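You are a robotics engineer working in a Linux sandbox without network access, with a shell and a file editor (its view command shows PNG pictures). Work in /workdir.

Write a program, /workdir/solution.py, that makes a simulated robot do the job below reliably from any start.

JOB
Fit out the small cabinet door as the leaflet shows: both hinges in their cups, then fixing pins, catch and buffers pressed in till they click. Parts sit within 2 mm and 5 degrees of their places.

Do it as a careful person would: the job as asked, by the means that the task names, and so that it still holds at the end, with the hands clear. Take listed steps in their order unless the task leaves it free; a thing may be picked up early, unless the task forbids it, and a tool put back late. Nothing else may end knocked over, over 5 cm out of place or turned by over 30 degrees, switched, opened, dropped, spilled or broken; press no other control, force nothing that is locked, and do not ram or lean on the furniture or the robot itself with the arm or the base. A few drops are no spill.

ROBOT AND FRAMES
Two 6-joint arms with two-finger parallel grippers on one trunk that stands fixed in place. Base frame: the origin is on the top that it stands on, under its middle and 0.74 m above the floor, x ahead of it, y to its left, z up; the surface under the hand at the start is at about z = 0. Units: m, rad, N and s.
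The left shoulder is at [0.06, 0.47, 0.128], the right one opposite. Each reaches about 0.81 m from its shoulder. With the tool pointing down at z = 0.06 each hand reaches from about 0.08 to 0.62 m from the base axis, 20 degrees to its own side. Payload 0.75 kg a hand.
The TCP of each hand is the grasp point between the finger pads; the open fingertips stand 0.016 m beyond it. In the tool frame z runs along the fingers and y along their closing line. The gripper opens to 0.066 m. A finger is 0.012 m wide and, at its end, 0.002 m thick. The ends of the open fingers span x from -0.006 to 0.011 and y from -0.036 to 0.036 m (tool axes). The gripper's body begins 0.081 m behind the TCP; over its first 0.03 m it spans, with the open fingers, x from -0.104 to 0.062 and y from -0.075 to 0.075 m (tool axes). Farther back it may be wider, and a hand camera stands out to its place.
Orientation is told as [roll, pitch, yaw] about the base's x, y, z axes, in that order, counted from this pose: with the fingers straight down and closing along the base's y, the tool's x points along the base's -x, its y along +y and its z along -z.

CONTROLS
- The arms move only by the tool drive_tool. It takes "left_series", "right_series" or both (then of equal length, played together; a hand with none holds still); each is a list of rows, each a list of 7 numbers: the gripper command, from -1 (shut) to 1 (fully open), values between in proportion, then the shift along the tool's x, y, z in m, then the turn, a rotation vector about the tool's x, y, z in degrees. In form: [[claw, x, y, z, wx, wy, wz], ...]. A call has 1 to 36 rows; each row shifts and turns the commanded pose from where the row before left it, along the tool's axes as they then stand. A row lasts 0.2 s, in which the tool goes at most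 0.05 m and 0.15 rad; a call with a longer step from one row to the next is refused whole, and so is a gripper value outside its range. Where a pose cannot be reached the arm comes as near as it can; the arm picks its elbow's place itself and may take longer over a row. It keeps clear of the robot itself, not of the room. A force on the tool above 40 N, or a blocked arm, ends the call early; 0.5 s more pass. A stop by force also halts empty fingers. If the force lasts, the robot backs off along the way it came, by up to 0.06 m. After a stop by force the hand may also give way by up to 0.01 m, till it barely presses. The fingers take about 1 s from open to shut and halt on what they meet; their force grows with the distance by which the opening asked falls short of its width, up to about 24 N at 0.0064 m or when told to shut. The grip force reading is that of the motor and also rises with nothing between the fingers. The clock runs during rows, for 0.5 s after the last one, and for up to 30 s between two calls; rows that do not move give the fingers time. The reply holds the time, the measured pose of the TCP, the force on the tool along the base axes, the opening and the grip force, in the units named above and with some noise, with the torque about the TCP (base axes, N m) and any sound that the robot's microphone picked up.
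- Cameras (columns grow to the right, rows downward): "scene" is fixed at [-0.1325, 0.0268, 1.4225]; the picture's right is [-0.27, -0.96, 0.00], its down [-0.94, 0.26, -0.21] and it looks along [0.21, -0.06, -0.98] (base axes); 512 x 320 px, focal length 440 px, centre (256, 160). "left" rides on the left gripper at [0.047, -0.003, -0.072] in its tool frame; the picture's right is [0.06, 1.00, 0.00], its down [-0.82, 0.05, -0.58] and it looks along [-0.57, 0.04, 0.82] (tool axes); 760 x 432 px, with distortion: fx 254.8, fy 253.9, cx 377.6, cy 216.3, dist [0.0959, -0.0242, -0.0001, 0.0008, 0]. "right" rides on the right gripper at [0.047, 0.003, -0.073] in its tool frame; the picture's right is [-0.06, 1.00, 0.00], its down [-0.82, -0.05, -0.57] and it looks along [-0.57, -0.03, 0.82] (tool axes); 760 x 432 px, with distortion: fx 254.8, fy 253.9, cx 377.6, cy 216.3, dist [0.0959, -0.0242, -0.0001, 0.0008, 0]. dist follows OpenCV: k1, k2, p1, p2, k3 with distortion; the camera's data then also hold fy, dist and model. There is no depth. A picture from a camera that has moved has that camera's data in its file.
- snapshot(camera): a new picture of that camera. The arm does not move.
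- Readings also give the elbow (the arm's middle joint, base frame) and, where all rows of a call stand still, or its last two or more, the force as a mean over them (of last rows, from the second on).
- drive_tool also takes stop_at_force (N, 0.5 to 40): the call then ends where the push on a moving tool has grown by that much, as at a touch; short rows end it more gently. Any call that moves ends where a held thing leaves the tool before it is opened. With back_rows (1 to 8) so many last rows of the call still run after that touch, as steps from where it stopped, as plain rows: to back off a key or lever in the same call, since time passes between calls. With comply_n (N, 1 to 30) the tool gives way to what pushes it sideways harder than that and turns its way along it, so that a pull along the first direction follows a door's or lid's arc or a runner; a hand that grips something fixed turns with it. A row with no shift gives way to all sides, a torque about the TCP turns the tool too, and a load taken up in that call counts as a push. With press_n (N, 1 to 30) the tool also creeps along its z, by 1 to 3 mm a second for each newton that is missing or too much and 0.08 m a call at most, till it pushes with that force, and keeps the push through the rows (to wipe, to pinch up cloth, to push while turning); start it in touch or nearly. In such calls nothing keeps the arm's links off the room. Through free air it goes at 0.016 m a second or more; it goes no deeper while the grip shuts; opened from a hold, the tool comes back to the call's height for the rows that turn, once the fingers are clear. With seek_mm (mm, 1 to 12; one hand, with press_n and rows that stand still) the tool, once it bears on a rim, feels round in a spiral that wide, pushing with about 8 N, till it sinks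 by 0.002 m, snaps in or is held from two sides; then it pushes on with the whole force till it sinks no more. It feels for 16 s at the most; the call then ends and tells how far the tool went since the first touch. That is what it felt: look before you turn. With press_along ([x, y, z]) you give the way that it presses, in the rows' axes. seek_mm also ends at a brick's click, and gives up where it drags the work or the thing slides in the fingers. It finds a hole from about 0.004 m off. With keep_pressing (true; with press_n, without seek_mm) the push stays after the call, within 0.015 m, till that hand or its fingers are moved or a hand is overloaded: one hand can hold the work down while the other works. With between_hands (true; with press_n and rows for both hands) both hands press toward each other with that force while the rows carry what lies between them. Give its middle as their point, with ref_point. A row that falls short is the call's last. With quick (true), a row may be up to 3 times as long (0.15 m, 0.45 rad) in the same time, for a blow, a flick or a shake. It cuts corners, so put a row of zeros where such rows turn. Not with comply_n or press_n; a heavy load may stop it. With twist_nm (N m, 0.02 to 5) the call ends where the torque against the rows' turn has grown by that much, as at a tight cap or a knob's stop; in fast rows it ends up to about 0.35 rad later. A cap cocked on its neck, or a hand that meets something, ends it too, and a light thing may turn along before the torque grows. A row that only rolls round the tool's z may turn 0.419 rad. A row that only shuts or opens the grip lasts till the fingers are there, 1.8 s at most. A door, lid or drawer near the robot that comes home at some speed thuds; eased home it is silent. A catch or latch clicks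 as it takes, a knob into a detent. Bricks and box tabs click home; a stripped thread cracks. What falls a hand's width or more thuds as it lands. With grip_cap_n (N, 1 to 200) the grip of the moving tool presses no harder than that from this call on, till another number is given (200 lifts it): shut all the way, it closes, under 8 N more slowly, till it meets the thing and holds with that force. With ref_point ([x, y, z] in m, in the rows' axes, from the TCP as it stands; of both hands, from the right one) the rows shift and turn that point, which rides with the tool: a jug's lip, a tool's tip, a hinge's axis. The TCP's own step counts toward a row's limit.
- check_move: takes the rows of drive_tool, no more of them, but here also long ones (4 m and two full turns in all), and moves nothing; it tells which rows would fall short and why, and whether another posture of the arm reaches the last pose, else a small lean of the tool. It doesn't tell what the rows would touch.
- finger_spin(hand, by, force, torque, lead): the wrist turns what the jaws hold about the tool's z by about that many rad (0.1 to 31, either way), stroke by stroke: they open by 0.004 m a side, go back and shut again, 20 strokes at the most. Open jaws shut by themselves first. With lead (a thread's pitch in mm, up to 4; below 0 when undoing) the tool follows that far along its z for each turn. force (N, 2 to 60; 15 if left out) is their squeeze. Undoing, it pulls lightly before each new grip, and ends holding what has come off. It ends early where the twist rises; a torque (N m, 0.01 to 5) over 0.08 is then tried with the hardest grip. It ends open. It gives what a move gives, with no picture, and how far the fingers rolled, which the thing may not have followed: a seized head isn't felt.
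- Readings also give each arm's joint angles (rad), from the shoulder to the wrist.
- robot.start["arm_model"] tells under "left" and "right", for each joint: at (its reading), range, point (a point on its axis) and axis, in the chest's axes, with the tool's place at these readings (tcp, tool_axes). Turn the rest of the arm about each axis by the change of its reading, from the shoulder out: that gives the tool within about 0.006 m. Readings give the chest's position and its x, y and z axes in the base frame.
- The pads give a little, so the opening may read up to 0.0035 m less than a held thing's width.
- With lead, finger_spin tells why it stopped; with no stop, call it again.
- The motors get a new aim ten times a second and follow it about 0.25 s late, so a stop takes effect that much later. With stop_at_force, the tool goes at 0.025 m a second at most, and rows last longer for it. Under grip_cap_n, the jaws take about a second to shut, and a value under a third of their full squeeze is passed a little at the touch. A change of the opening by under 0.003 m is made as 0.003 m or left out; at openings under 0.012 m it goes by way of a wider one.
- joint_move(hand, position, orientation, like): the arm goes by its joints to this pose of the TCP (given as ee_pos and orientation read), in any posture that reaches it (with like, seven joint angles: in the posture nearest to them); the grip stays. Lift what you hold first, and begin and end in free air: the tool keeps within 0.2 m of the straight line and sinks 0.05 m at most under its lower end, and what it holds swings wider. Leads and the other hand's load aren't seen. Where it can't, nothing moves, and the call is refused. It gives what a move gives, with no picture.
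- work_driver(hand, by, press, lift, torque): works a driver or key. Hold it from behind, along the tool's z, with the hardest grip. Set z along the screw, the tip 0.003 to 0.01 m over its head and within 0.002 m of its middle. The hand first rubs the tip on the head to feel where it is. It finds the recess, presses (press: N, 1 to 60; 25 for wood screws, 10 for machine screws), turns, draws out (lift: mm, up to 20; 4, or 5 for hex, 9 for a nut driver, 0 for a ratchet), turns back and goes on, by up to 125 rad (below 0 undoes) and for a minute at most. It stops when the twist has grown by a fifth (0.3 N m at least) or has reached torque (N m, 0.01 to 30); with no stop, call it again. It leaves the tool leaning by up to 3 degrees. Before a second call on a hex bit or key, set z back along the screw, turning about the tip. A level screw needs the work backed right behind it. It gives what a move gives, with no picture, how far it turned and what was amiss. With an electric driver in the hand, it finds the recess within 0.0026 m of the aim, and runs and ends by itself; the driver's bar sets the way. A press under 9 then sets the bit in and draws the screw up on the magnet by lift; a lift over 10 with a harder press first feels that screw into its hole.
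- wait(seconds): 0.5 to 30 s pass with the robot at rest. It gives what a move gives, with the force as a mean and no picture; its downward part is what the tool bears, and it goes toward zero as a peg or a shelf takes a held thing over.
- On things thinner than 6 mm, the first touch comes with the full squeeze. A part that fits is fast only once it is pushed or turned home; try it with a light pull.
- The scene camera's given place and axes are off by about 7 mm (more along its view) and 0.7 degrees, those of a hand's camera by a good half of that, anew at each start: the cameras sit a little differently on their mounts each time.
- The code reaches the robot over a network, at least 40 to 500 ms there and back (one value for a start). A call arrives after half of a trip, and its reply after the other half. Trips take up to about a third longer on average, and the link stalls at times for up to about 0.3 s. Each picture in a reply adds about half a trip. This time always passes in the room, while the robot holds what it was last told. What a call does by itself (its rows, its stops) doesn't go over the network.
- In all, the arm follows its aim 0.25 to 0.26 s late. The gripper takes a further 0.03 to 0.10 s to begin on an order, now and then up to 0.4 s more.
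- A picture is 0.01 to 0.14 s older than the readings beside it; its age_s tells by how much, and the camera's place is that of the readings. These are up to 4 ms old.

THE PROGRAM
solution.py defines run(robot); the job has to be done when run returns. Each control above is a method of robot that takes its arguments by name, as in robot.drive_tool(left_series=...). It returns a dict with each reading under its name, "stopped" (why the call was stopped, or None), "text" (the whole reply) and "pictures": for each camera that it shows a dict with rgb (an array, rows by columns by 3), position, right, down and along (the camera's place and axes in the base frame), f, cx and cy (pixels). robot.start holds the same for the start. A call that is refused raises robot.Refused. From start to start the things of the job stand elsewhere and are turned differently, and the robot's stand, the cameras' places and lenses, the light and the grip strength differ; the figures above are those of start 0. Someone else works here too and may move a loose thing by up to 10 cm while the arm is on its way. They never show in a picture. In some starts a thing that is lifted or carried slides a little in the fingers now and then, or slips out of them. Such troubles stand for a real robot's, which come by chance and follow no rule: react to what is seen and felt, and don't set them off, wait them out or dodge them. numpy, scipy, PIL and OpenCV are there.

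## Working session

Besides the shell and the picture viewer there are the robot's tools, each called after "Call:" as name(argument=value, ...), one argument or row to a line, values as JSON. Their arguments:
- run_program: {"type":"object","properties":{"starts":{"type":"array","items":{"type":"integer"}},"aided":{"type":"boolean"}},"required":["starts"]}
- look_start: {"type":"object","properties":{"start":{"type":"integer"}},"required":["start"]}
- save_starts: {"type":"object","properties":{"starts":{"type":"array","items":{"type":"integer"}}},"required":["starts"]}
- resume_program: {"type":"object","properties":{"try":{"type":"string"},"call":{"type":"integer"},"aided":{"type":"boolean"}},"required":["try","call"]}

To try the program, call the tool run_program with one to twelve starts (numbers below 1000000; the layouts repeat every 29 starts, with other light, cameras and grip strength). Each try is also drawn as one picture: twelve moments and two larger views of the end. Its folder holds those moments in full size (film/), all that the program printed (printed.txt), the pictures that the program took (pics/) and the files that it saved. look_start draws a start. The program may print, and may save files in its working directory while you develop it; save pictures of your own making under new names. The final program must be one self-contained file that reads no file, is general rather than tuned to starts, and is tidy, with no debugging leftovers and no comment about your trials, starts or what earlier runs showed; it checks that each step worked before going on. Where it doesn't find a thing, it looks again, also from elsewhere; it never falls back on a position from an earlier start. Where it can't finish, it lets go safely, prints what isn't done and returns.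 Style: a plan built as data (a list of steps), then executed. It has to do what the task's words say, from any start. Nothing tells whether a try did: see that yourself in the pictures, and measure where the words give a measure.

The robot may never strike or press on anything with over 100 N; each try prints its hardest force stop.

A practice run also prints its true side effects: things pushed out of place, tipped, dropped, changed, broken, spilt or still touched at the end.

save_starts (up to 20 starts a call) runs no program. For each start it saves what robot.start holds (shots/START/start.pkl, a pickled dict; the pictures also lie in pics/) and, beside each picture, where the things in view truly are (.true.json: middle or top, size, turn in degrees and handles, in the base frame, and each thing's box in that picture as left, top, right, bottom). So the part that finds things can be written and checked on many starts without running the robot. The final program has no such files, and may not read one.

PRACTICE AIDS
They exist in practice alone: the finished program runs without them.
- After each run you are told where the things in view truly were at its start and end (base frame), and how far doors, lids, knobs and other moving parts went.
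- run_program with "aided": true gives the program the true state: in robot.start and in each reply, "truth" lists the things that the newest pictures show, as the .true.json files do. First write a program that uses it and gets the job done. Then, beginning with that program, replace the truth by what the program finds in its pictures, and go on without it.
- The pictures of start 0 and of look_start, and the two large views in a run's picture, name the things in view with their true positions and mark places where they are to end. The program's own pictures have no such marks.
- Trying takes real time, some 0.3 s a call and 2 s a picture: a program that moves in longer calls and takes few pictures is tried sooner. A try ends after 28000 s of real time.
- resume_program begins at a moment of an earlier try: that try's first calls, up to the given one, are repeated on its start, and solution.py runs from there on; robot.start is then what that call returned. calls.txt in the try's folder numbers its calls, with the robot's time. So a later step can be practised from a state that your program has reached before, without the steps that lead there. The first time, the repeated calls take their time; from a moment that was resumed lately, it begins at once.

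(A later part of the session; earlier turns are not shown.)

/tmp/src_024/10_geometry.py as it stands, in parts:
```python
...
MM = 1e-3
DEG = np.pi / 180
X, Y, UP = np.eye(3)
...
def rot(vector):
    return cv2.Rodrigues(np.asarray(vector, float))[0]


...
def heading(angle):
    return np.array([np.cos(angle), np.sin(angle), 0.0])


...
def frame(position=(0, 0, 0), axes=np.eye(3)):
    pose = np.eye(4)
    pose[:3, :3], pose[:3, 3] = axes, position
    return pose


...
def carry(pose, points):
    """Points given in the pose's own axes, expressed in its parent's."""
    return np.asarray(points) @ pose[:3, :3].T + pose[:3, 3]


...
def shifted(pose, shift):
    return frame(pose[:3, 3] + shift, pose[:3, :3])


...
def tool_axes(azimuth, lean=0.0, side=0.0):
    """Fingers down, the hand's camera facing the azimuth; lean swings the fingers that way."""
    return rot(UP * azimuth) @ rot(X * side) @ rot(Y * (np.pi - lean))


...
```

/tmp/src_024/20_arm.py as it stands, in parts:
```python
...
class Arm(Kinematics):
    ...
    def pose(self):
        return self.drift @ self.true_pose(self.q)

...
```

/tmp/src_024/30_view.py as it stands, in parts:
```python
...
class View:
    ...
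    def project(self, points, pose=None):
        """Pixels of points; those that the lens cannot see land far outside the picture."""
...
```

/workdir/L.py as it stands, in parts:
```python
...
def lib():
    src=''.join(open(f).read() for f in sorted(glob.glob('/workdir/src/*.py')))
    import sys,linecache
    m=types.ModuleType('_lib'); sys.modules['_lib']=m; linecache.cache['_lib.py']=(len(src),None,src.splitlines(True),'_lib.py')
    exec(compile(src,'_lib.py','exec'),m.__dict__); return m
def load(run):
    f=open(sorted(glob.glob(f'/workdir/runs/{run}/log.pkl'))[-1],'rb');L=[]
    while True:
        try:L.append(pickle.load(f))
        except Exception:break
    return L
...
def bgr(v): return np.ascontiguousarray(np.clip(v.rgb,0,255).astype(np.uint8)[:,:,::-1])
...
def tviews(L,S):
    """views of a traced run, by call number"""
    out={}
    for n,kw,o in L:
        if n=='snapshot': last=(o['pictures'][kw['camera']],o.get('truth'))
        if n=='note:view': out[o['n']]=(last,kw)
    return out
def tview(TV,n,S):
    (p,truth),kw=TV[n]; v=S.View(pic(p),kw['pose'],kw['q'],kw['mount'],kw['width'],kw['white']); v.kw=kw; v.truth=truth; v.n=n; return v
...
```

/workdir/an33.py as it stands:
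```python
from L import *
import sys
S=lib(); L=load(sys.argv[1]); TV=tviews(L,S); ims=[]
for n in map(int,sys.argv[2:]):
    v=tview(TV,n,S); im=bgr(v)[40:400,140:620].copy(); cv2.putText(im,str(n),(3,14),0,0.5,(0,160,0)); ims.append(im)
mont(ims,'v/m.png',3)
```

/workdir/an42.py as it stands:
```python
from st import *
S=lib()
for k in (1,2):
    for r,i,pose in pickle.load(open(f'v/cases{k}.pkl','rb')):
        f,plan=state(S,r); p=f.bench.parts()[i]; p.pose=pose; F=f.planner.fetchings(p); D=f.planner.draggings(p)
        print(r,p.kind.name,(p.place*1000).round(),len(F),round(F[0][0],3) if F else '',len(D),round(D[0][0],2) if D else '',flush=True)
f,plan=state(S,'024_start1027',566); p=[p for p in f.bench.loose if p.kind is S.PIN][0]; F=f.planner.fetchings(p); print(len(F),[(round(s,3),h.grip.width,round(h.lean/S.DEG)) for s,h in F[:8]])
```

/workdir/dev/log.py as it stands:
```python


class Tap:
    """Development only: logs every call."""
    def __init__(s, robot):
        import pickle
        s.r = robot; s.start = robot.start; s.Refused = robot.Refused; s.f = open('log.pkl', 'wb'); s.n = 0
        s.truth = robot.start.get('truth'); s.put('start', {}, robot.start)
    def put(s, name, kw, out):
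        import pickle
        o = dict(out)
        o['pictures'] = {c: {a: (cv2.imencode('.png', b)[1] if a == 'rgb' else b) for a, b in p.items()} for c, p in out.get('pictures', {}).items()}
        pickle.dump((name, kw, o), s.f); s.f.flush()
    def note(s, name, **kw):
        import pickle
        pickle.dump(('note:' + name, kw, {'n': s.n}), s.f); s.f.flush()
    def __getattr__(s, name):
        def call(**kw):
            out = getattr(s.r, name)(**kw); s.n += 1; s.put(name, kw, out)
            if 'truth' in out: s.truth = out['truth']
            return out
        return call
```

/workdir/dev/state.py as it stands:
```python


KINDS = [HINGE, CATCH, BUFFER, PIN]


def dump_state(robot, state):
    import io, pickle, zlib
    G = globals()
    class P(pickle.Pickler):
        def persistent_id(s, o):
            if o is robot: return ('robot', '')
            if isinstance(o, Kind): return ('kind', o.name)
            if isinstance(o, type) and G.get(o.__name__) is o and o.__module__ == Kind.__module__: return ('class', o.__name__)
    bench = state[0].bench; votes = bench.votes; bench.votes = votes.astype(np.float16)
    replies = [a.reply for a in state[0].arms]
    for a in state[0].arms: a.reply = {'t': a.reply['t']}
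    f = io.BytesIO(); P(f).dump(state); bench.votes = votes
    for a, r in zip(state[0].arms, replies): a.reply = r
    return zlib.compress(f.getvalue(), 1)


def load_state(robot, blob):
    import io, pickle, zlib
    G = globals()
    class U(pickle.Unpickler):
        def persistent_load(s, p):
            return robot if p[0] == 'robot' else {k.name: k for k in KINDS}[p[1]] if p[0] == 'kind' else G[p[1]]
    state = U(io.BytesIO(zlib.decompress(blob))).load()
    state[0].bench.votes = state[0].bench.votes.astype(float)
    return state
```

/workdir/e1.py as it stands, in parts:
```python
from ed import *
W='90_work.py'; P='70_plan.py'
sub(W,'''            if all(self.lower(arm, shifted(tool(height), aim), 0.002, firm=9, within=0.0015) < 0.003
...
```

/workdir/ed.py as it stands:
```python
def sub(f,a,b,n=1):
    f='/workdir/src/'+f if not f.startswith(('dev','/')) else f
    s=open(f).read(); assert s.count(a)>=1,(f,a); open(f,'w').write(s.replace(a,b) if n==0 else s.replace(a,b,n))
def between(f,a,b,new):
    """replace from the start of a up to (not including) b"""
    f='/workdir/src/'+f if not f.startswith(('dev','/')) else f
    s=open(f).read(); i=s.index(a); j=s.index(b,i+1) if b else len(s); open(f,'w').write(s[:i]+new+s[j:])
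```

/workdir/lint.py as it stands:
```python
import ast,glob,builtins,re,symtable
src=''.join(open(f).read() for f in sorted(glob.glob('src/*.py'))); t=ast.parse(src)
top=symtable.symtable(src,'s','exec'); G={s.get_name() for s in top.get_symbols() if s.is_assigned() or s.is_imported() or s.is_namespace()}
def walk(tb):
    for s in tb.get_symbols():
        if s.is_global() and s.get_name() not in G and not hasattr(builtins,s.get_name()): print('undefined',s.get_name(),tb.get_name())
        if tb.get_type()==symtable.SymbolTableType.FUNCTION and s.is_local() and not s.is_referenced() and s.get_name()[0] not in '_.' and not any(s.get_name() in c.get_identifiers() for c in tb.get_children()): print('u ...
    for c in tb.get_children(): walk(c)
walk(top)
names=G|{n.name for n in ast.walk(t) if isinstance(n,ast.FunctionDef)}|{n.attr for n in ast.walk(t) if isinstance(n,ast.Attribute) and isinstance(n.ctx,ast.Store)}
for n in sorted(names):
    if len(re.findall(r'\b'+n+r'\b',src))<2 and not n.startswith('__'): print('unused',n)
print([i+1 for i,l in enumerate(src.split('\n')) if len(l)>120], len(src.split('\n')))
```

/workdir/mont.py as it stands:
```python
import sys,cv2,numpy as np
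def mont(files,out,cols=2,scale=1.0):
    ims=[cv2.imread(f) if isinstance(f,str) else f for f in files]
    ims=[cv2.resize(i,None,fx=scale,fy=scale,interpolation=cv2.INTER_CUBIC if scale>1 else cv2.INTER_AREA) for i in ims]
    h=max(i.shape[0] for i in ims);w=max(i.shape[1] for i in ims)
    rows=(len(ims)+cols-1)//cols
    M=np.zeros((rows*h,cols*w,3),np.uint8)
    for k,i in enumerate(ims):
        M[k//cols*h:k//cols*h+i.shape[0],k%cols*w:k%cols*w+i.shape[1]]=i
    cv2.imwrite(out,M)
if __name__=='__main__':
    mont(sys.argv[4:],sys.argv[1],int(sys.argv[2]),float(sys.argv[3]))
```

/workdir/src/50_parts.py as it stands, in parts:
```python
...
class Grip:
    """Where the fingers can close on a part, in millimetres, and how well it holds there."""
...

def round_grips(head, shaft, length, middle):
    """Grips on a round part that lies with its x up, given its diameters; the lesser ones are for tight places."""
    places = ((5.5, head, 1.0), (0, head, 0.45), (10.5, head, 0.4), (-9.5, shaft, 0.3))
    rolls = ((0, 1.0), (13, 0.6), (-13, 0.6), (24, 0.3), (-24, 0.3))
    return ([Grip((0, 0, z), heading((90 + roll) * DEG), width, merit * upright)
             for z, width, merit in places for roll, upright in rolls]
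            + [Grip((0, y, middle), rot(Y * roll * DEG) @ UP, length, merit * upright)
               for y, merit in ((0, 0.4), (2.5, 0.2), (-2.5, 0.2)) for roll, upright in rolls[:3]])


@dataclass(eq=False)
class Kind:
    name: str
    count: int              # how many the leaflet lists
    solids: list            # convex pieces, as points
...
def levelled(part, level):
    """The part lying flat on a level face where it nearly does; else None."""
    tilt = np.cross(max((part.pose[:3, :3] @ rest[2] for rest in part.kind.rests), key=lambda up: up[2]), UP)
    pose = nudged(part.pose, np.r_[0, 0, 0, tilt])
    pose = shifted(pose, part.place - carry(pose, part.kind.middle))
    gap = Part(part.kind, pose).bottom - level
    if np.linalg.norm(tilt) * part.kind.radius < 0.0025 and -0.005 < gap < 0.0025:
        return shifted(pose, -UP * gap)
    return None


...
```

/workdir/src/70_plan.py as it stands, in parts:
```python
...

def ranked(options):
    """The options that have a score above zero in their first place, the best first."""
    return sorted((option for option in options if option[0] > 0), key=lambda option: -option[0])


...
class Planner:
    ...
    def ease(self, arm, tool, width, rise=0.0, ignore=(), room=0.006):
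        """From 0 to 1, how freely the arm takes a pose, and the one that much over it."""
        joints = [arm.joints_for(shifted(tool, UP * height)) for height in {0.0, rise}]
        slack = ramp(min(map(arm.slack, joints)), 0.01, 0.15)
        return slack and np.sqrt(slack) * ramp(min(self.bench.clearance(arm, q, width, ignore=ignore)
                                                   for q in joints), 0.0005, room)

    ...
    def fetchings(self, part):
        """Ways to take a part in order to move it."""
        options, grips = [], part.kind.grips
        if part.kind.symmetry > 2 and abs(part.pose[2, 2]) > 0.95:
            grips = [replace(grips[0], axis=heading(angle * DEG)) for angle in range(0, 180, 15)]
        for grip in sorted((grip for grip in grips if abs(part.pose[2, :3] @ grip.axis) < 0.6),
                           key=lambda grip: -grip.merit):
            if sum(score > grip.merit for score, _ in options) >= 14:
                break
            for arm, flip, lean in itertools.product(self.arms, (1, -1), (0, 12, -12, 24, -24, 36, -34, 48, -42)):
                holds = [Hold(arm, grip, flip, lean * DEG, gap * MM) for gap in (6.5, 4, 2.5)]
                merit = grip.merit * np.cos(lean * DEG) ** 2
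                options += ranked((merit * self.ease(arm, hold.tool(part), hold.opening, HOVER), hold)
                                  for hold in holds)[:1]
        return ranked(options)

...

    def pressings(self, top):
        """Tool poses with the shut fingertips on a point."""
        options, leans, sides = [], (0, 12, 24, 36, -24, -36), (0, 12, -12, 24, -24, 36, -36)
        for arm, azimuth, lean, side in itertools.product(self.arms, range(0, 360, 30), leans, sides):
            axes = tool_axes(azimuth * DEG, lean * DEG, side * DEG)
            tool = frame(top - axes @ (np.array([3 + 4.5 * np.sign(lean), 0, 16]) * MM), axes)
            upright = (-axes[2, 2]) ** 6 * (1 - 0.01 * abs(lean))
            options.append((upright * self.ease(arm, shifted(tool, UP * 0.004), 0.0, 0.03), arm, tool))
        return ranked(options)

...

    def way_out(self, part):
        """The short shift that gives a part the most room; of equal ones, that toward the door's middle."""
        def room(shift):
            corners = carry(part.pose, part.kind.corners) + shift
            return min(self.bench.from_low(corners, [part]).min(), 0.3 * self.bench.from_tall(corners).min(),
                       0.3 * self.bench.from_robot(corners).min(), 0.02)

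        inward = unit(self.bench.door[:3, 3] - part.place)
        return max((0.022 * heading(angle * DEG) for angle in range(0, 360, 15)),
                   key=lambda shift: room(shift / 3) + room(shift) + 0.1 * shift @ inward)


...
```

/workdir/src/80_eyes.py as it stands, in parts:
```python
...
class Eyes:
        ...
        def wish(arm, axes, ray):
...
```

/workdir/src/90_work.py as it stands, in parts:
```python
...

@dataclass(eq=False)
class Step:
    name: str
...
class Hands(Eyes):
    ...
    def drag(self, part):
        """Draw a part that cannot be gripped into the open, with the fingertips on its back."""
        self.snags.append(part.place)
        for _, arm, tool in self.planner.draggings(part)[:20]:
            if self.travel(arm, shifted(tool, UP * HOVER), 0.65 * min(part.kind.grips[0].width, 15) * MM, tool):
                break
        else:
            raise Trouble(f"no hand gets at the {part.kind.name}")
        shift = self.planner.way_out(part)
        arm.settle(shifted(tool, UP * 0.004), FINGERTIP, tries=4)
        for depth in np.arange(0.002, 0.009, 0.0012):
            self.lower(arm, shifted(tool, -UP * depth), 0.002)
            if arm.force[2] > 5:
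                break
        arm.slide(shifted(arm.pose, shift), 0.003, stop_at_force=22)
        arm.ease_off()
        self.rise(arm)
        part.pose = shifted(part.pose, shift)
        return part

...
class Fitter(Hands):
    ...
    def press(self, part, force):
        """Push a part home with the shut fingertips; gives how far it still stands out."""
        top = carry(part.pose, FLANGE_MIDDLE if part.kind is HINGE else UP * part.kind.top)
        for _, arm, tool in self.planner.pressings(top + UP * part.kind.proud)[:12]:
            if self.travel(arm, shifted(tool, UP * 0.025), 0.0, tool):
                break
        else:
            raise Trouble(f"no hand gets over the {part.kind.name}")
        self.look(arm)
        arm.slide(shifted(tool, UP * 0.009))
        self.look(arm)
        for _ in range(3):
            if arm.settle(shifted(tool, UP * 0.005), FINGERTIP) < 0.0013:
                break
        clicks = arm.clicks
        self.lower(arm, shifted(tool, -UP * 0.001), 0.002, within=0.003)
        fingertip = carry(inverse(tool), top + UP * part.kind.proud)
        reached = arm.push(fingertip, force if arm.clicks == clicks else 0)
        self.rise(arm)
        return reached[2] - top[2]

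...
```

```bash
cd /workdir && python3 - <<'E'
from ed import *
between('50_parts.py','def round_grips','@dataclass(eq=False)\nclass Kind','''def round_grips(head, shaft, length, middle):
    """Grips on a round part that lies with its x up, given its diameters; the lesser ones are for tight places."""
    places = ((5.5, head, 1.0), (0, head, 0.45), (10.5, head, 0.4), (-9.5, shaft, 0.3))
    rolls = ((0, 1.0), (13, 0.6), (-13, 0.6), (24, 0.3), (-24, 0.3))
    across = [Grip((0, 0, z), heading((90 + roll) * DEG), width, merit * upright)
              for z, width, merit in places for roll, upright in rolls]
    along = [Grip((0, y, middle), rot(Y * roll * DEG) @ UP, length, merit * upright)
             for y, merit in ((0, 0.4), (2.5, 0.2), (-2.5, 0.2)) for roll, upright in rolls[:3]]
    askew = [Grip((0, 0, z), rot(X * side * skew * DEG) @ Y, width, merit) for side in (1, -1)
             for skew, z, width, merit in ((20, 5, head + 2.5, 0.25), (40, 4, head + 4, 0.15), (72, middle, length, 0.1))]
    return across + along + askew


''')
sub('50_parts.py','''-0.005 < gap < 0.0025:''','''gap < 0.0025 and (gap > -0.005 or not level):''')
sub('70_plan.py','(0, 12, -12, 24, -24, 36, -34, 48, -42)):','GRIP_LEANS):')
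sub('70_plan.py','''

def ranked(options):''','''GRIP_LEANS = (0, 12, -12, 24, -24, 36, -34, 48, -42, 54)
# The hand's axes for pressing, each with its lean.
STANCES = [(tool_axes(azimuth * DEG, lean * DEG, side * DEG), lean) for azimuth in range(0, 360, 15)
           for lean in GRIP_LEANS for side in (0, 12, -12, 24, -24, 36, -36)]


def ranked(options):''')
between('70_plan.py','    def pressings(','    def way_out(','''    def pressings(self, top, wish=lambda axes: 1.0):
        """Tool poses with the shut fingertips on a point; wish(axes) rates each from 0 to 1."""
        options = []
        for merit, axes, lean in ranked((wish(axes) * axes[2, 2] ** 6 * (1 - 0.01 * abs(lean)), axes, lean)
                                        for axes, lean in STANCES):
            if sum(option[0] > merit for option in options) >= 20:
                break
            tool = frame(top - axes @ (np.array([3 + 4.5 * np.sign(lean), 0, 16]) * MM), axes)
            options += ranked((merit * self.ease(arm, shifted(tool, UP * 0.004), 0.0, 0.03), arm, tool)
                              for arm in self.arms)
        return ranked(options)

    def draggings(self, part):
        """Tool poses with the fingertips on a part's back, best astride it and both at one height."""
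        grip = part.kind.grips[0]
        back = np.r_[carry(part.pose, np.array(grip.centre) * MM)[:2], carry(part.pose, part.kind.points)[:, 2].max()]
        return self.pressings(back, lambda axes: (0.05 + (axes[:, 1] @ part.pose[:3, :3] @ grip.axis) ** 6)
                              * (1 - abs(axes[2, 1])) ** 4)

''')
sub('90_work.py','top + UP * part.kind.proud)[:12]:','top + UP * part.kind.proud)[:20]:')
sub('90_work.py','self.planner.draggings(part)[:20]','self.planner.draggings(part)[:40]')
E
python3 an42.py; python3 resume.py 029_start5806 664 6 >/dev/null
```

```text
024_start1016 pin [   6. -327.    6.] 9 0.054 29 0.02
024_start1016 buffer [  51. -348.    8.] 21 0.084 25 0.02
024_start1016 pin [ 59. -51.   6.] 28 0.065 43 0.01
024_start1026 buffer [ 182. -486.    8.] 40 0.06 50 0.09
024_start1027 hinge [ 71. 334.  15.] 4 0.218 32 0.37
024_start1028 buffer [ 170. -346.    8.] 5 0.036 24 0.62
024_start1028 buffer [ 164. -240.    8.] 22 0.037 22 1.04
024_start1031 pin [  33. -315.    6.] 24 0.1 34 0.01
024_start1032 pin [ 483. -200.    6.] 14 0.024 41 0.16
024_start1033 pin [ 459. -137.    6.] 31 0.122 24 0.46
024_start1034 buffer [ 114. -357.    8.] 25 0.049 38 0.09
6 [(np.float64(0.041), 22.6, -34), (np.float64(0.025), 6, 0), (np.float64(0.017), 22.6, -42), (np.float64(0.016), 22.6, -34), (np.float64(0.009), 22.6, 54), (np.float64(0.004), 12, 12)]
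```

Call:
resume_program(
  try="029_start5806",
  call=664,
  aided=true,
)

```text
start 5806: the program ran to its end; ended at 1480 s after 558 calls; force stops 0; side effects: none; picture: runs/031_start5806/film.png
truly, at the start (base frame, m): pin-on hinge middle [0.26, 0.289, 0.013], turned -9.0 degrees; fixing pin middle [0.343, -0.292, 0.006], turned 11.0 degrees; press-in catch middle [0.337, -0.403, 0.008], turned 39.0 degrees; small cabinet door middle [0.28, 0.025, 0.009], turned -90.0 degrees; cabinet door leaflet middle [0.539, -0.033, 0.133], turned -88.0 degrees
truly, at the end (base frame, m): pin-on hinge middle [0.381, 0.115, 0.021], turned -90.0 degrees; pin-on hinge middle [0.381, -0.064, 0.022], turned -91.0 degrees; fixing pin middle [0.351, 0.142, 0.019], turned 150.0 degrees; fixing pin middle [0.351, 0.09, 0.019], turned -122.0 degrees; fixing pin middle [0.351, -0.091, 0.019], turned -122.0 degrees; door buffer middle [0.232, -0.387, 0.008], turned 24.0 degrees; press-in catch middle [0.337, -0.403, 0.008], turned 39.0 degrees; small cabinet door middle [0.279, 0.026, 0.009], turned -90.0 degrees
fixing pin 4: no hand gets at the pin
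fixing pin 4: no hand gets at the pin
fixing pin 4: what looked like a pin is none
fixing pin 4: no hand gets at the pin
fixing pin 4: no hand gets at the pin
fixing pin 4: no hand gets at the pin
fixing pin 4: no hand gets at the pin
fixing pin 4: what looked like a pin is none
Not done: fixing pin 4, catch, buffer 1, buffer 2
```

```bash
cd /workdir && grep -v "moved right\|moved left\|fitting_holds\|direct_holds\|spots(\|loose buffer\|loose catch\|pressings\|!! fit\|recover" runs/031_start5806/trace.txt | cut -c1-170 | head -28; grep -c "no way" runs/031_start5806/trace.txt; python3 an33.py 031_start5806 3 6
```

```text
   0    932  fit(fixing pin 4, <6:hinge 1>)
   0    932   inspect(pin@[1.8 -58.9 -1.0] m0.55 yaw-108 zx[0.99, -0.0, 0.15])
   3    936    look right[53.9 -83.2 50.5] w65.9 F[0.6, 1.2, 1.2] drift [0.0 0.0 0.0]
   3    936    found pin@[3.4 -60.9 5.9] m0.85 yaw-103 zx[1.0, -0.0, -0.02]
   3    936    fit pin@[0.9 -58.8 -0.4] m0.76 yaw-108 zx[0.98, 0.01, 0.2] moved [-0.8 0.1 0.6] [2.2, -1.3, -0.1]
   3    936    measure(pin@[3.4 -60.9 5.9] m0.85 yaw-103 zx[1.0, -0.0, -0.02], )
   6    939     look right[49.1 -105.8 45.0] w65.9 F[0.8, 3.7, -1.7] drift [0.0 0.0 0.0]
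   6    939     fit pin@[2.9 -60.3 4.0] m0.45 yaw-104 zx[1.0, 0.02, -0.05] moved [-0.5 0.6 -1.8] [-2.0, -0.9, -1.1]
   6    939     fit pin@[3.0 -60.3 4.2] m0.45 yaw-103 zx[1.0, 0.01, -0.06] moved [-0.4 0.6 -1.8] [-3.6, 0.1, -0.8]
   6    939     fit pin@[2.7 -60.1 11.9] m0.20 yaw-101 zx[-0.13, 0.04, -0.99] moved [-0.7 0.7 0.6] [-7.9, -0.7, 1.6]
   6    939     fit pin@[3.7 -60.5 6.0] m0.49 yaw-103 zx[1.0, 0.0, -0.0] moved [0.7 -0.2 0.0] [-0.0, 0.0, 0.0]
   6    939    measure -> pin@[3.7 -60.5 6.0] m0.49 yaw-103 zx[1.0, 0.0, -0.0] 
   6    939   inspect -> pin@[3.7 -60.5 6.0] m0.49 yaw-103 zx[1.0, 0.0, -0.0] 
   6    939   pick(pin@[3.7 -60.5 6.0] m0.49 yaw-103 zx[1.0, 0.0, -0.0], <0:>)
   6    939   stage(pin@[3.7 -60.5 6.0] m0.49 yaw-103 zx[1.0, 0.0, -0.0], <4:<2:0.9542 hold(left (0, 0, 5.5) w12 f1 l52 g6.5)>>)
   6    939    fetchings(pin@[3.7 -60.5 6.0] m0.49 yaw-103 zx[1.0, 0.0, -0.0]) -> <3:<2:0.0038 hold(right (0, 0, -1.3) w22.6 f-1 l54 g4.0)>> 1.4s
   6    939    pick(pin@[3.7 -60.5 6.0] m0.49 yaw-103 zx[1.0, 0.0, -0.0], <3:hold(right (0, 0, -1.3) w22.6 f-1 l54 g4.0)>)
   8    943     no way right [7.1 -63.9 42.8] az-176 t55 refused 2.5s
   9    943     no way right [9.5 -64.5 42.8] az-176 t55 refused 0.9s
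  10    943     no way right [4.6 -63.3 42.8] az-176 t55 refused 1.0s
  10    943    drag(pin@[3.7 -60.5 6.0] m0.49 yaw-103 zx[1.0, 0.0, -0.0])
  10    943     draggings(pin@[3.7 -60.5 6.0] m0.49 yaw-103 zx[1.0, 0.0, -0.0]) -> <9:<3:0.0001 right[49.0 -105.8 45.8] w31.0 F[1.4, 3.5, -1.5]>> 0.8s
  12    946     no way right [12.6 -59.2 49.1] az-179 t55 refused 2.3s
  13    946     no way right [13.8 -57.1 49.1] az-164 t55 refused 1.5s
  14    946     no way right [13.8 -60.1 48.1] az-151 t58 refused 0.7s
  15    946     no way right [11.9 -62.1 48.1] az-166 t58 refused 0.7s
  16    946     no way right [12.1 -60.5 48.9] az-156 t52 refused 0.9s
  17    946     no way right [15.7 -55.4 48.1] az106 t58 refused 0.5s
69
```

View /workdir/v/m.png

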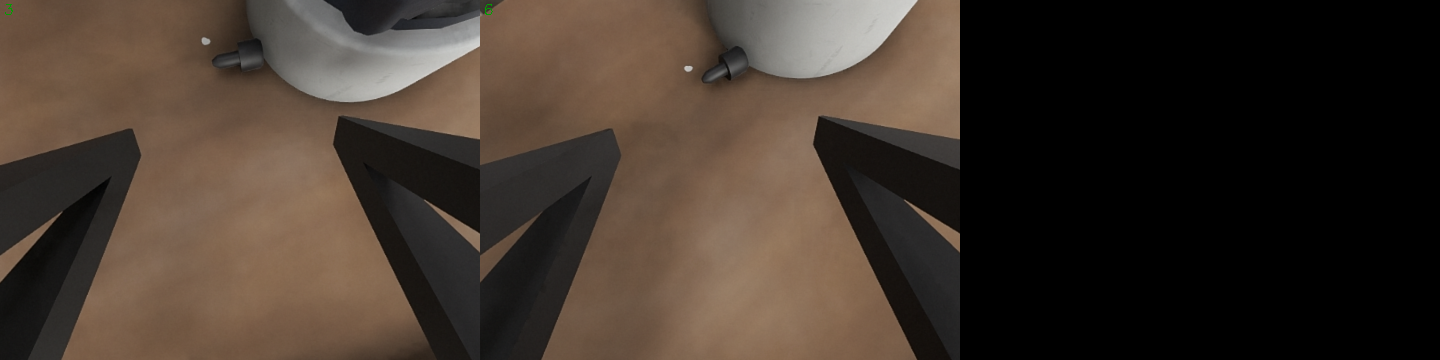

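```bash
cd /workdir && cat > an44.py <<'E'
from L import *
import sys
for d in sorted(glob.glob('runs/0*')):
    r=os.path.basename(d)
    if r[:3] not in ('016','020','023','024','029') or not os.path.exists(d+'/log.pkl'): continue
    tr=open(d+'/trace.txt').read()
    if 'has moved' not in tr and 'not where' not in tr: continue
    L=load(r); i=0; pos={}
    for n,kw,o in L:
        if n.startswith('note'): continue
        i+=1
        for t in o.get('truth') or []:
            c=np.array(t['centre'])*1000
            if t['name'] in ('fixing pin','door buffer','press-in catch','pin-on hinge') and c[2]<17:
                P=pos.setdefault(t['name'],[])
                for e in P:
                    if np.linalg.norm(e[0]-c)<4: e[2]=i; break
                else: P.append([c,i,i])
    for name,P in pos.items():
        for c,a,b in P:
            if a>125 and b-a>1:
                olds=[e for e in P if e[2]<a and a-e[2]<150 and np.linalg.norm(e[0]-c)<150]
                if olds:
                    e=max(olds,key=lambda e:e[2]); print(r,name[-6:],e[0][:2].round(),'->',c[:2].round(),round(np.linalg.norm(e[0]-c)),(e[2],a))
E
python3 an44.py
```

```text
020_start2906  hinge [260. 289.] -> [250. 310.] 23 (208, 211)
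020_start2906 ng pin [  68. -133.] -> [ 151. -116.] 85 (509, 510)
020_start2918  hinge [145. 232.] -> [144. 170.] 62 (195, 196)
020_start30 ng pin [ 354. -337.] -> [ 347. -407.] 70 (286, 287)
024_start1023 ng pin [ 126. -305.] -> [  48. -318.] 79 (588, 589)
024_start1026  hinge [109. 130.] -> [ 65. 107.] 50 (199, 202)
024_start1027 ng pin [ 228. -452.] -> [ 178. -509.] 76 (546, 547)
029_start5806 ng pin [112. -29.] -> [  6. -62.] 111 (528, 611)
029_start5809  hinge [369. 261.] -> [378. 262.] 9 (230, 231)
029_start5810 ng pin [ 361. -379.] -> [ 387. -432.] 59 (560, 561)
```

```bash
cd /workdir && python3 - <<'E'
from L import *
S=lib(); ims=[]
for r,ns in (('031_start5806',(3,6)),('029_start5806',(577,))):
  L=load(r); TV=tviews(L,S)
  for n in ns:
    v=tview(TV,n,S); im=bgr(v).copy()
    for z,c in ((0,(0,0,255)),(0.04,(0,255,0)),(0.08,(255,0,0))):
        P=np.array([[.05*np.cos(a),.05*np.sin(a),z] for a in np.linspace(0,6.28,60)])
        for p in v.project(P): cv2.circle(im,tuple(map(int,p)),1,c,-1)
    ims.append(im[:260,200:700])
mont(ims,'v/m.png',3)
E
```

```text
(no output)
```

View /workdir/v/m.png

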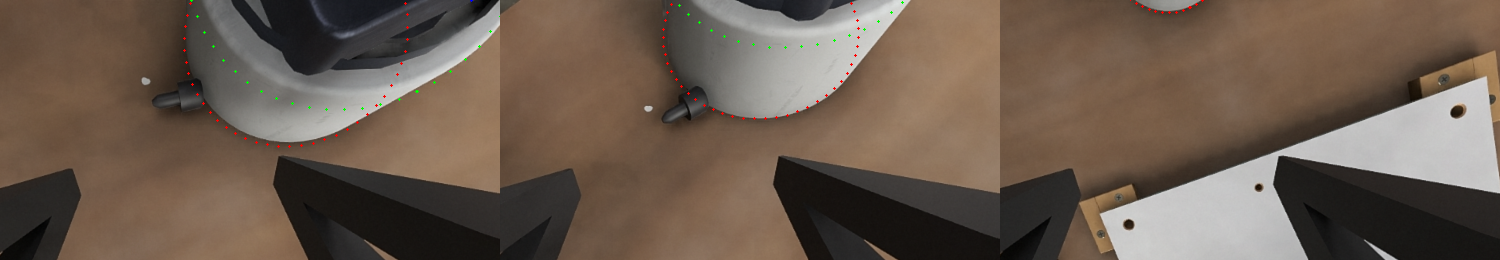

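```bash
cd /workdir && grep -n "TRUNK" src/*.py && wc -l src/*.py && cat mk.sh && python3 lint.py | tail -20
```

```text
src/60_bench.py:12:TRUNK = [(0.05, 0.008, 0.05), (0.045, 2.0, 0.045)]
src/60_bench.py:41:        self.posts = np.array([(0, 0, *body) for body in TRUNK]
  118 src/10_geometry.py
  317 src/20_arm.py
  140 src/30_view.py
  103 src/40_door.py
  320 src/50_parts.py
  169 src/60_bench.py
  194 src/70_plan.py
  240 src/80_eyes.py
  351 src/90_work.py
 1952 total
#!/bin/sh
# dev build: library + logging (+ optional files); "final" builds the plain program
cd /workdir
if [ "$1" = final ]; then cat src/*.py > solution.py; else cat src/*.py dev/log.py dev/state.py "$@" dev/trace.py > solution.py; fi
python3 -c "import ast;ast.parse(open('solution.py').read())" && wc -l solution.py
unused local moved misses
unused local view silhouette
unused local pose silhouette
unused local covered find_leaflet
unused local sign find_leaflet
unused local heights bodies
unused local width clearance
unused local tool ease
unused local flip fetchings
unused local holds spots
unused local axes lambda
unused local robot __init__
unused local self study_door
unused local search parts_in
unused local under measure
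unused local yaw measure
unused local turns measure
unused local self let_go
unused run
[702] 1953
```

```bash
cd /workdir && cat src/60_bench.py
```

```text
# ---------------------------------------------------------------- the bench

CELL = 0.002
GROUND = np.stack(np.meshgrid(np.arange(-0.1, 0.72, CELL), np.arange(-0.76, 0.76, CELL), [0.0],
                              indexing="ij"), -1)[:, :, 0]
RACK_TOP = 0.018
LEAFLET_HALF = np.array([0.0965, 0.21])
LEAFLET_TOP = 0.265
# The robot's round pieces: radius and height to keep clear of, and the radius that shows at the top.
TRUNK = [(0.05, 0.008, 0.05), (0.045, 2.0, 0.045)]
ARM_FOOT = [(0.109, 0.084, 0.07), (0.064, 0.11, 0.06), (0.04, 0.17, 0.04)]
LINK_RADII = np.array([0.045, 0.04, 0.04, 0.04, 0.04, 0.045, 0.04, 0.032])
FINGER_DEPTHS = (16, 13, 9, 4, -2, -9, -17, -26, -35, -47, -55, -68, -81)
# The gripper's rail, its motor block and its camera, as balls in the tool's axes.
BODY = np.vstack([np.insert(block((-32, 0, 32), np.linspace(-75, 75, 9), (-81, -115)), 3, 0.004, axis=1),
                  np.insert(block((-104, -88, -70, -50), (-25, -8, 8, 25), (-81, -108, -135)), 3, 0.004, axis=1),
                  np.array([[56, -8, -85, 17], [56, 8, -85, 17]]) * MM])


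def on_ground(image, points):
    return sample(image, (points[..., 1::-1] - GROUND[0, 0, 1::-1]) / CELL, 0)


def outside(mask):
    """For each cell of the ground, how far it lies outside a mask; below 0 within it."""
    cells = ndimage.distance_transform_edt(~mask) - ndimage.distance_transform_edt(mask)
    return np.float32(CELL * (cells - 0.5 * np.sign(cells)))


def beside_or_above(aside, above):
    return np.hypot(np.maximum(aside, 0), np.maximum(above, 0)) + np.minimum(np.maximum(aside, above), 0)


class Bench:
    """What stands and lies on the table, as far as it has been seen."""

    def __init__(self, door, arms):
        self.door = door
        self.posts = np.array([(0, 0, *body) for body in TRUNK]
                              + [(*arm.shoulder[:2], *body) for arm in arms for body in ARM_FOOT])
        self.loose, self.fitted = [], []
        self.votes = np.zeros((3, *GROUND.shape[:2]))
        self.leaflet = door @ frame([DOOR_HALF[0] + LEAFLET_HALF[0] + 0.01, 0, -DOOR_TOP])
        self.leaflet_width = 0.38      # till it has been found
        self.from_racks = np.ones(GROUND.shape[:2], np.float32)
        self.from_walls = outside(np.abs(GROUND[..., 1]) > 0.58)

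    def add(self, view):
        """Let a picture vote on which cells are bare table and which are racks."""
        yellow = np.float32((view.warmth > 0.3) & (view.redness < -0.05))
        wood = np.float32((view.warmth > 0.25) & (view.redness > -0.08))
        foot, top = view.project(GROUND + UP * 0.002), view.project(GROUND + UP * 0.012)
        steep = view.pose[2, 3] / np.linalg.norm(GROUND - view.pose[:3, 3], axis=2)
        weight = sample(view.free, foot, 0) * sample(view.free, top, 0) * steep ** 8
        self.votes += weight * np.array([np.ones_like(weight), sample(wood, foot, 0),
                                         sample(yellow, foot, 0) * sample(yellow, top, 0)])

    def map_out(self):
        """Turn the votes into racks, walls and the leaflet's place."""
        seen = self.votes[0] > 1e-4
        wood, yellow = self.votes[1:] / (self.votes[0] + 1e-9) > 0.5
        racks = convex_patches(morphed(yellow, cv2.MORPH_OPEN, 3), 20)
        self.from_racks = outside(racks & (from_rim(self.door, GROUND) > 0))
        nearest_seen = tuple(ndimage.distance_transform_edt(~seen, return_distances=False, return_indices=True))
        covered = morphed(~(wood | yellow)[nearest_seen], cv2.MORPH_OPEN, 21) > 0
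        walls = covered & (np.abs(GROUND[..., 1]) > 0.5) & (GROUND[..., 0] > 0.22)
        walls[GROUND[:, 0, 0] <= 0.22] = walls[np.abs(GROUND[:, 0, 0] - 0.25).argmin()]
        self.from_walls = outside(walls | (np.abs(GROUND[..., 1]) > 0.72))
        self.find_leaflet(np.float32(covered) - 0.5)

    def find_leaflet(self, covered):
        """Match the front half of its foot to the covered patch behind the door."""
        grid = np.stack(np.meshgrid(np.arange(-0.021, 0.1, 0.006), np.arange(-0.249, 0.25, 0.006), [0]), -1)
        grid = grid.reshape(-1, 3)
        sign = np.where((grid[:, 0] > 0) & (np.abs(grid[:, 1]) < LEAFLET_HALF[1]), 1.0, -1.0)
        grid[:, 0] -= LEAFLET_HALF[0]
        best = np.r_[self.leaflet[:2, 3] + [0.05, 0], 0]
        changes = np.array(list(itertools.product(np.linspace(-1, 1, 11), repeat=3))) * [0.08, 0.2, 0.3]
        for reach in (1.0, 0.2, 0.05):
            tried = best + reach * changes
            scores = [on_ground(covered, carry(frame([x, y, 0], rot(UP * yaw)), grid)) @ sign for x, y, yaw in tried]
            best = tried[np.argmax(scores)]
        self.leaflet, self.leaflet_width = frame([*best[:2], 0], rot(UP * best[2])), LEAFLET_HALF[1]

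    def level(self, points):
        """The height of the face under points."""
        return np.where(from_rim(self.door, points) < 0, DOOR_TOP, 0.0)

    def forget(self, part):
        self.loose, self.fitted = ([other for other in parts if other is not part]
                                   for parts in (self.loose, self.fitted))

    def missing(self, kind):
        return kind.count - sum(part.kind is kind for part in self.fitted)

    def parts(self):
        """The fitted parts, and the loose ones that are to be believed: clear enough, and not too many."""
        believed = []
        for part in best_first(self.loose):
            spare = self.missing(part.kind) - sum(other.kind is part.kind for other in believed)
            if self.missing(part.kind) and part.match > (0.5 if spare > 0 else 0.75):
                believed.append(part)
        return self.fitted + believed

    def from_leaflet(self, points):
        """How far points are from the leaflet, which stands like a tent; all behind its ridge counts as taken."""
        x, y, z = carry(inverse(self.leaflet), points).T
        slope = unit(np.array([LEAFLET_TOP, LEAFLET_HALF[0]]))
        return beside_or_above(np.abs(y) - self.leaflet_width,
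                               np.maximum((-x - LEAFLET_HALF[0]) * slope[0] + z * slope[1], z - LEAFLET_TOP))

    def from_tall(self, points):
        """How far points are from the walls and the leaflet, less a margin."""
        return np.minimum(on_ground(self.from_walls, points), self.from_leaflet(points)) - 0.004

    def from_robot(self, points):
        """How far points are from the robot's trunk and the feet of its arms."""
        aside = np.linalg.norm(points[:, None, :2] - self.posts[:, :2], axis=2) - self.posts[:, 2]
        return beside_or_above(aside, points[:, 2:] - self.posts[:, 3]).min(axis=1)

    def from_low(self, points, ignore=()):
        """How far points are from the racks, the door's sides and the parts."""
        rim = from_rim(self.door, points)
        distance = np.minimum(beside_or_above(on_ground(self.from_racks, points), points[:, 2] - RACK_TOP),
                              np.where(rim > 0, beside_or_above(rim, points[:, 2] - DOOR_TOP), 1))
        for part in self.parts():
            near = np.linalg.norm(points - part.place, axis=1) < part.kind.radius + 0.04
            if near.any() and part not in ignore:
                apart = box_distance(carry(inverse(part.pose), points[near]), part.kind.boxes)
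                distance[near] = np.minimum(distance[near], apart)
        return distance

    def bodies(self):
        """The leaflet and the robot's fixed pieces, each as points on a convex body."""
        heights = np.linspace(0, 1, 12)
        leaflet = np.array([(side * (1 - up) * LEAFLET_HALF[0], y * LEAFLET_HALF[1], up * LEAFLET_TOP)
                            for side in (1, -1) for y in np.linspace(-1, 1, 9) for up in heights])
        posts = [turned(np.linspace((radius - 4, 0), (shown, min(top, 400)), 12), x, y)
                 for x, y, radius, top, shown in self.posts / MM]
        return [carry(self.leaflet, leaflet), *posts]

    def could_lie(self, place):
        """Whether a loose part could be at this place."""
        point = np.r_[place[:2], 0.004][None]
        return -0.03 < place[0] < 0.66 and self.from_tall(point)[0] > 0.002 and self.from_robot(point)[0] > -0.012

    def clearance(self, arm, q, width, held=None, ignore=()):
        """How much room the arm has to spare; its fingertips may come close to the face under them.

        The robot keeps off itself by its readings, so that room is needed in the read pose too.
        That room and the room to the tall things count half, since they are less sure.
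        """
        elbow, wrist, tool = arm.links(q)
        corner = arm.shoulder + rot(UP * q[0]) @ rot(Y * q[1]) @ UP * arm.upper * np.cos(arm.crook)
        links = np.vstack([np.linspace(elbow, wrist, 6), (wrist + tool[:3, 3] - 0.13 * tool[:3, 2]) / 2, corner])
        links = carry(arm.base_error(arm.calibration), links)
        spare = np.min(np.minimum(self.from_tall(links), links[:, 2] - 0.03) - LINK_RADII)

        fingers = np.concatenate([finger_points(width, side, FINGER_DEPTHS, 4) for side in (1, -1)])
        load = carry(held.pose, held.kind.corners) if held else np.zeros((0, 3))
        hand = np.concatenate([fingers, load, BODY[:, :3]])
        points = carry(arm.true_pose(q), hand)
        points[:len(fingers), 2] += 0.004 * (fingers[:, 2] > 0.008)
        radii = np.r_[np.zeros(len(fingers) + len(load)), BODY[:, 3]]
        sure = [points[:, 2] - self.level(points), self.from_low(points, ignore), self.from_robot(points) + 0.008]
        unsure = [self.from_tall(points), self.from_robot(carry(tool, hand)) + 0.005]
        return min(spare, np.min(sure - radii), 0.5 * np.min(unsure - radii))
```

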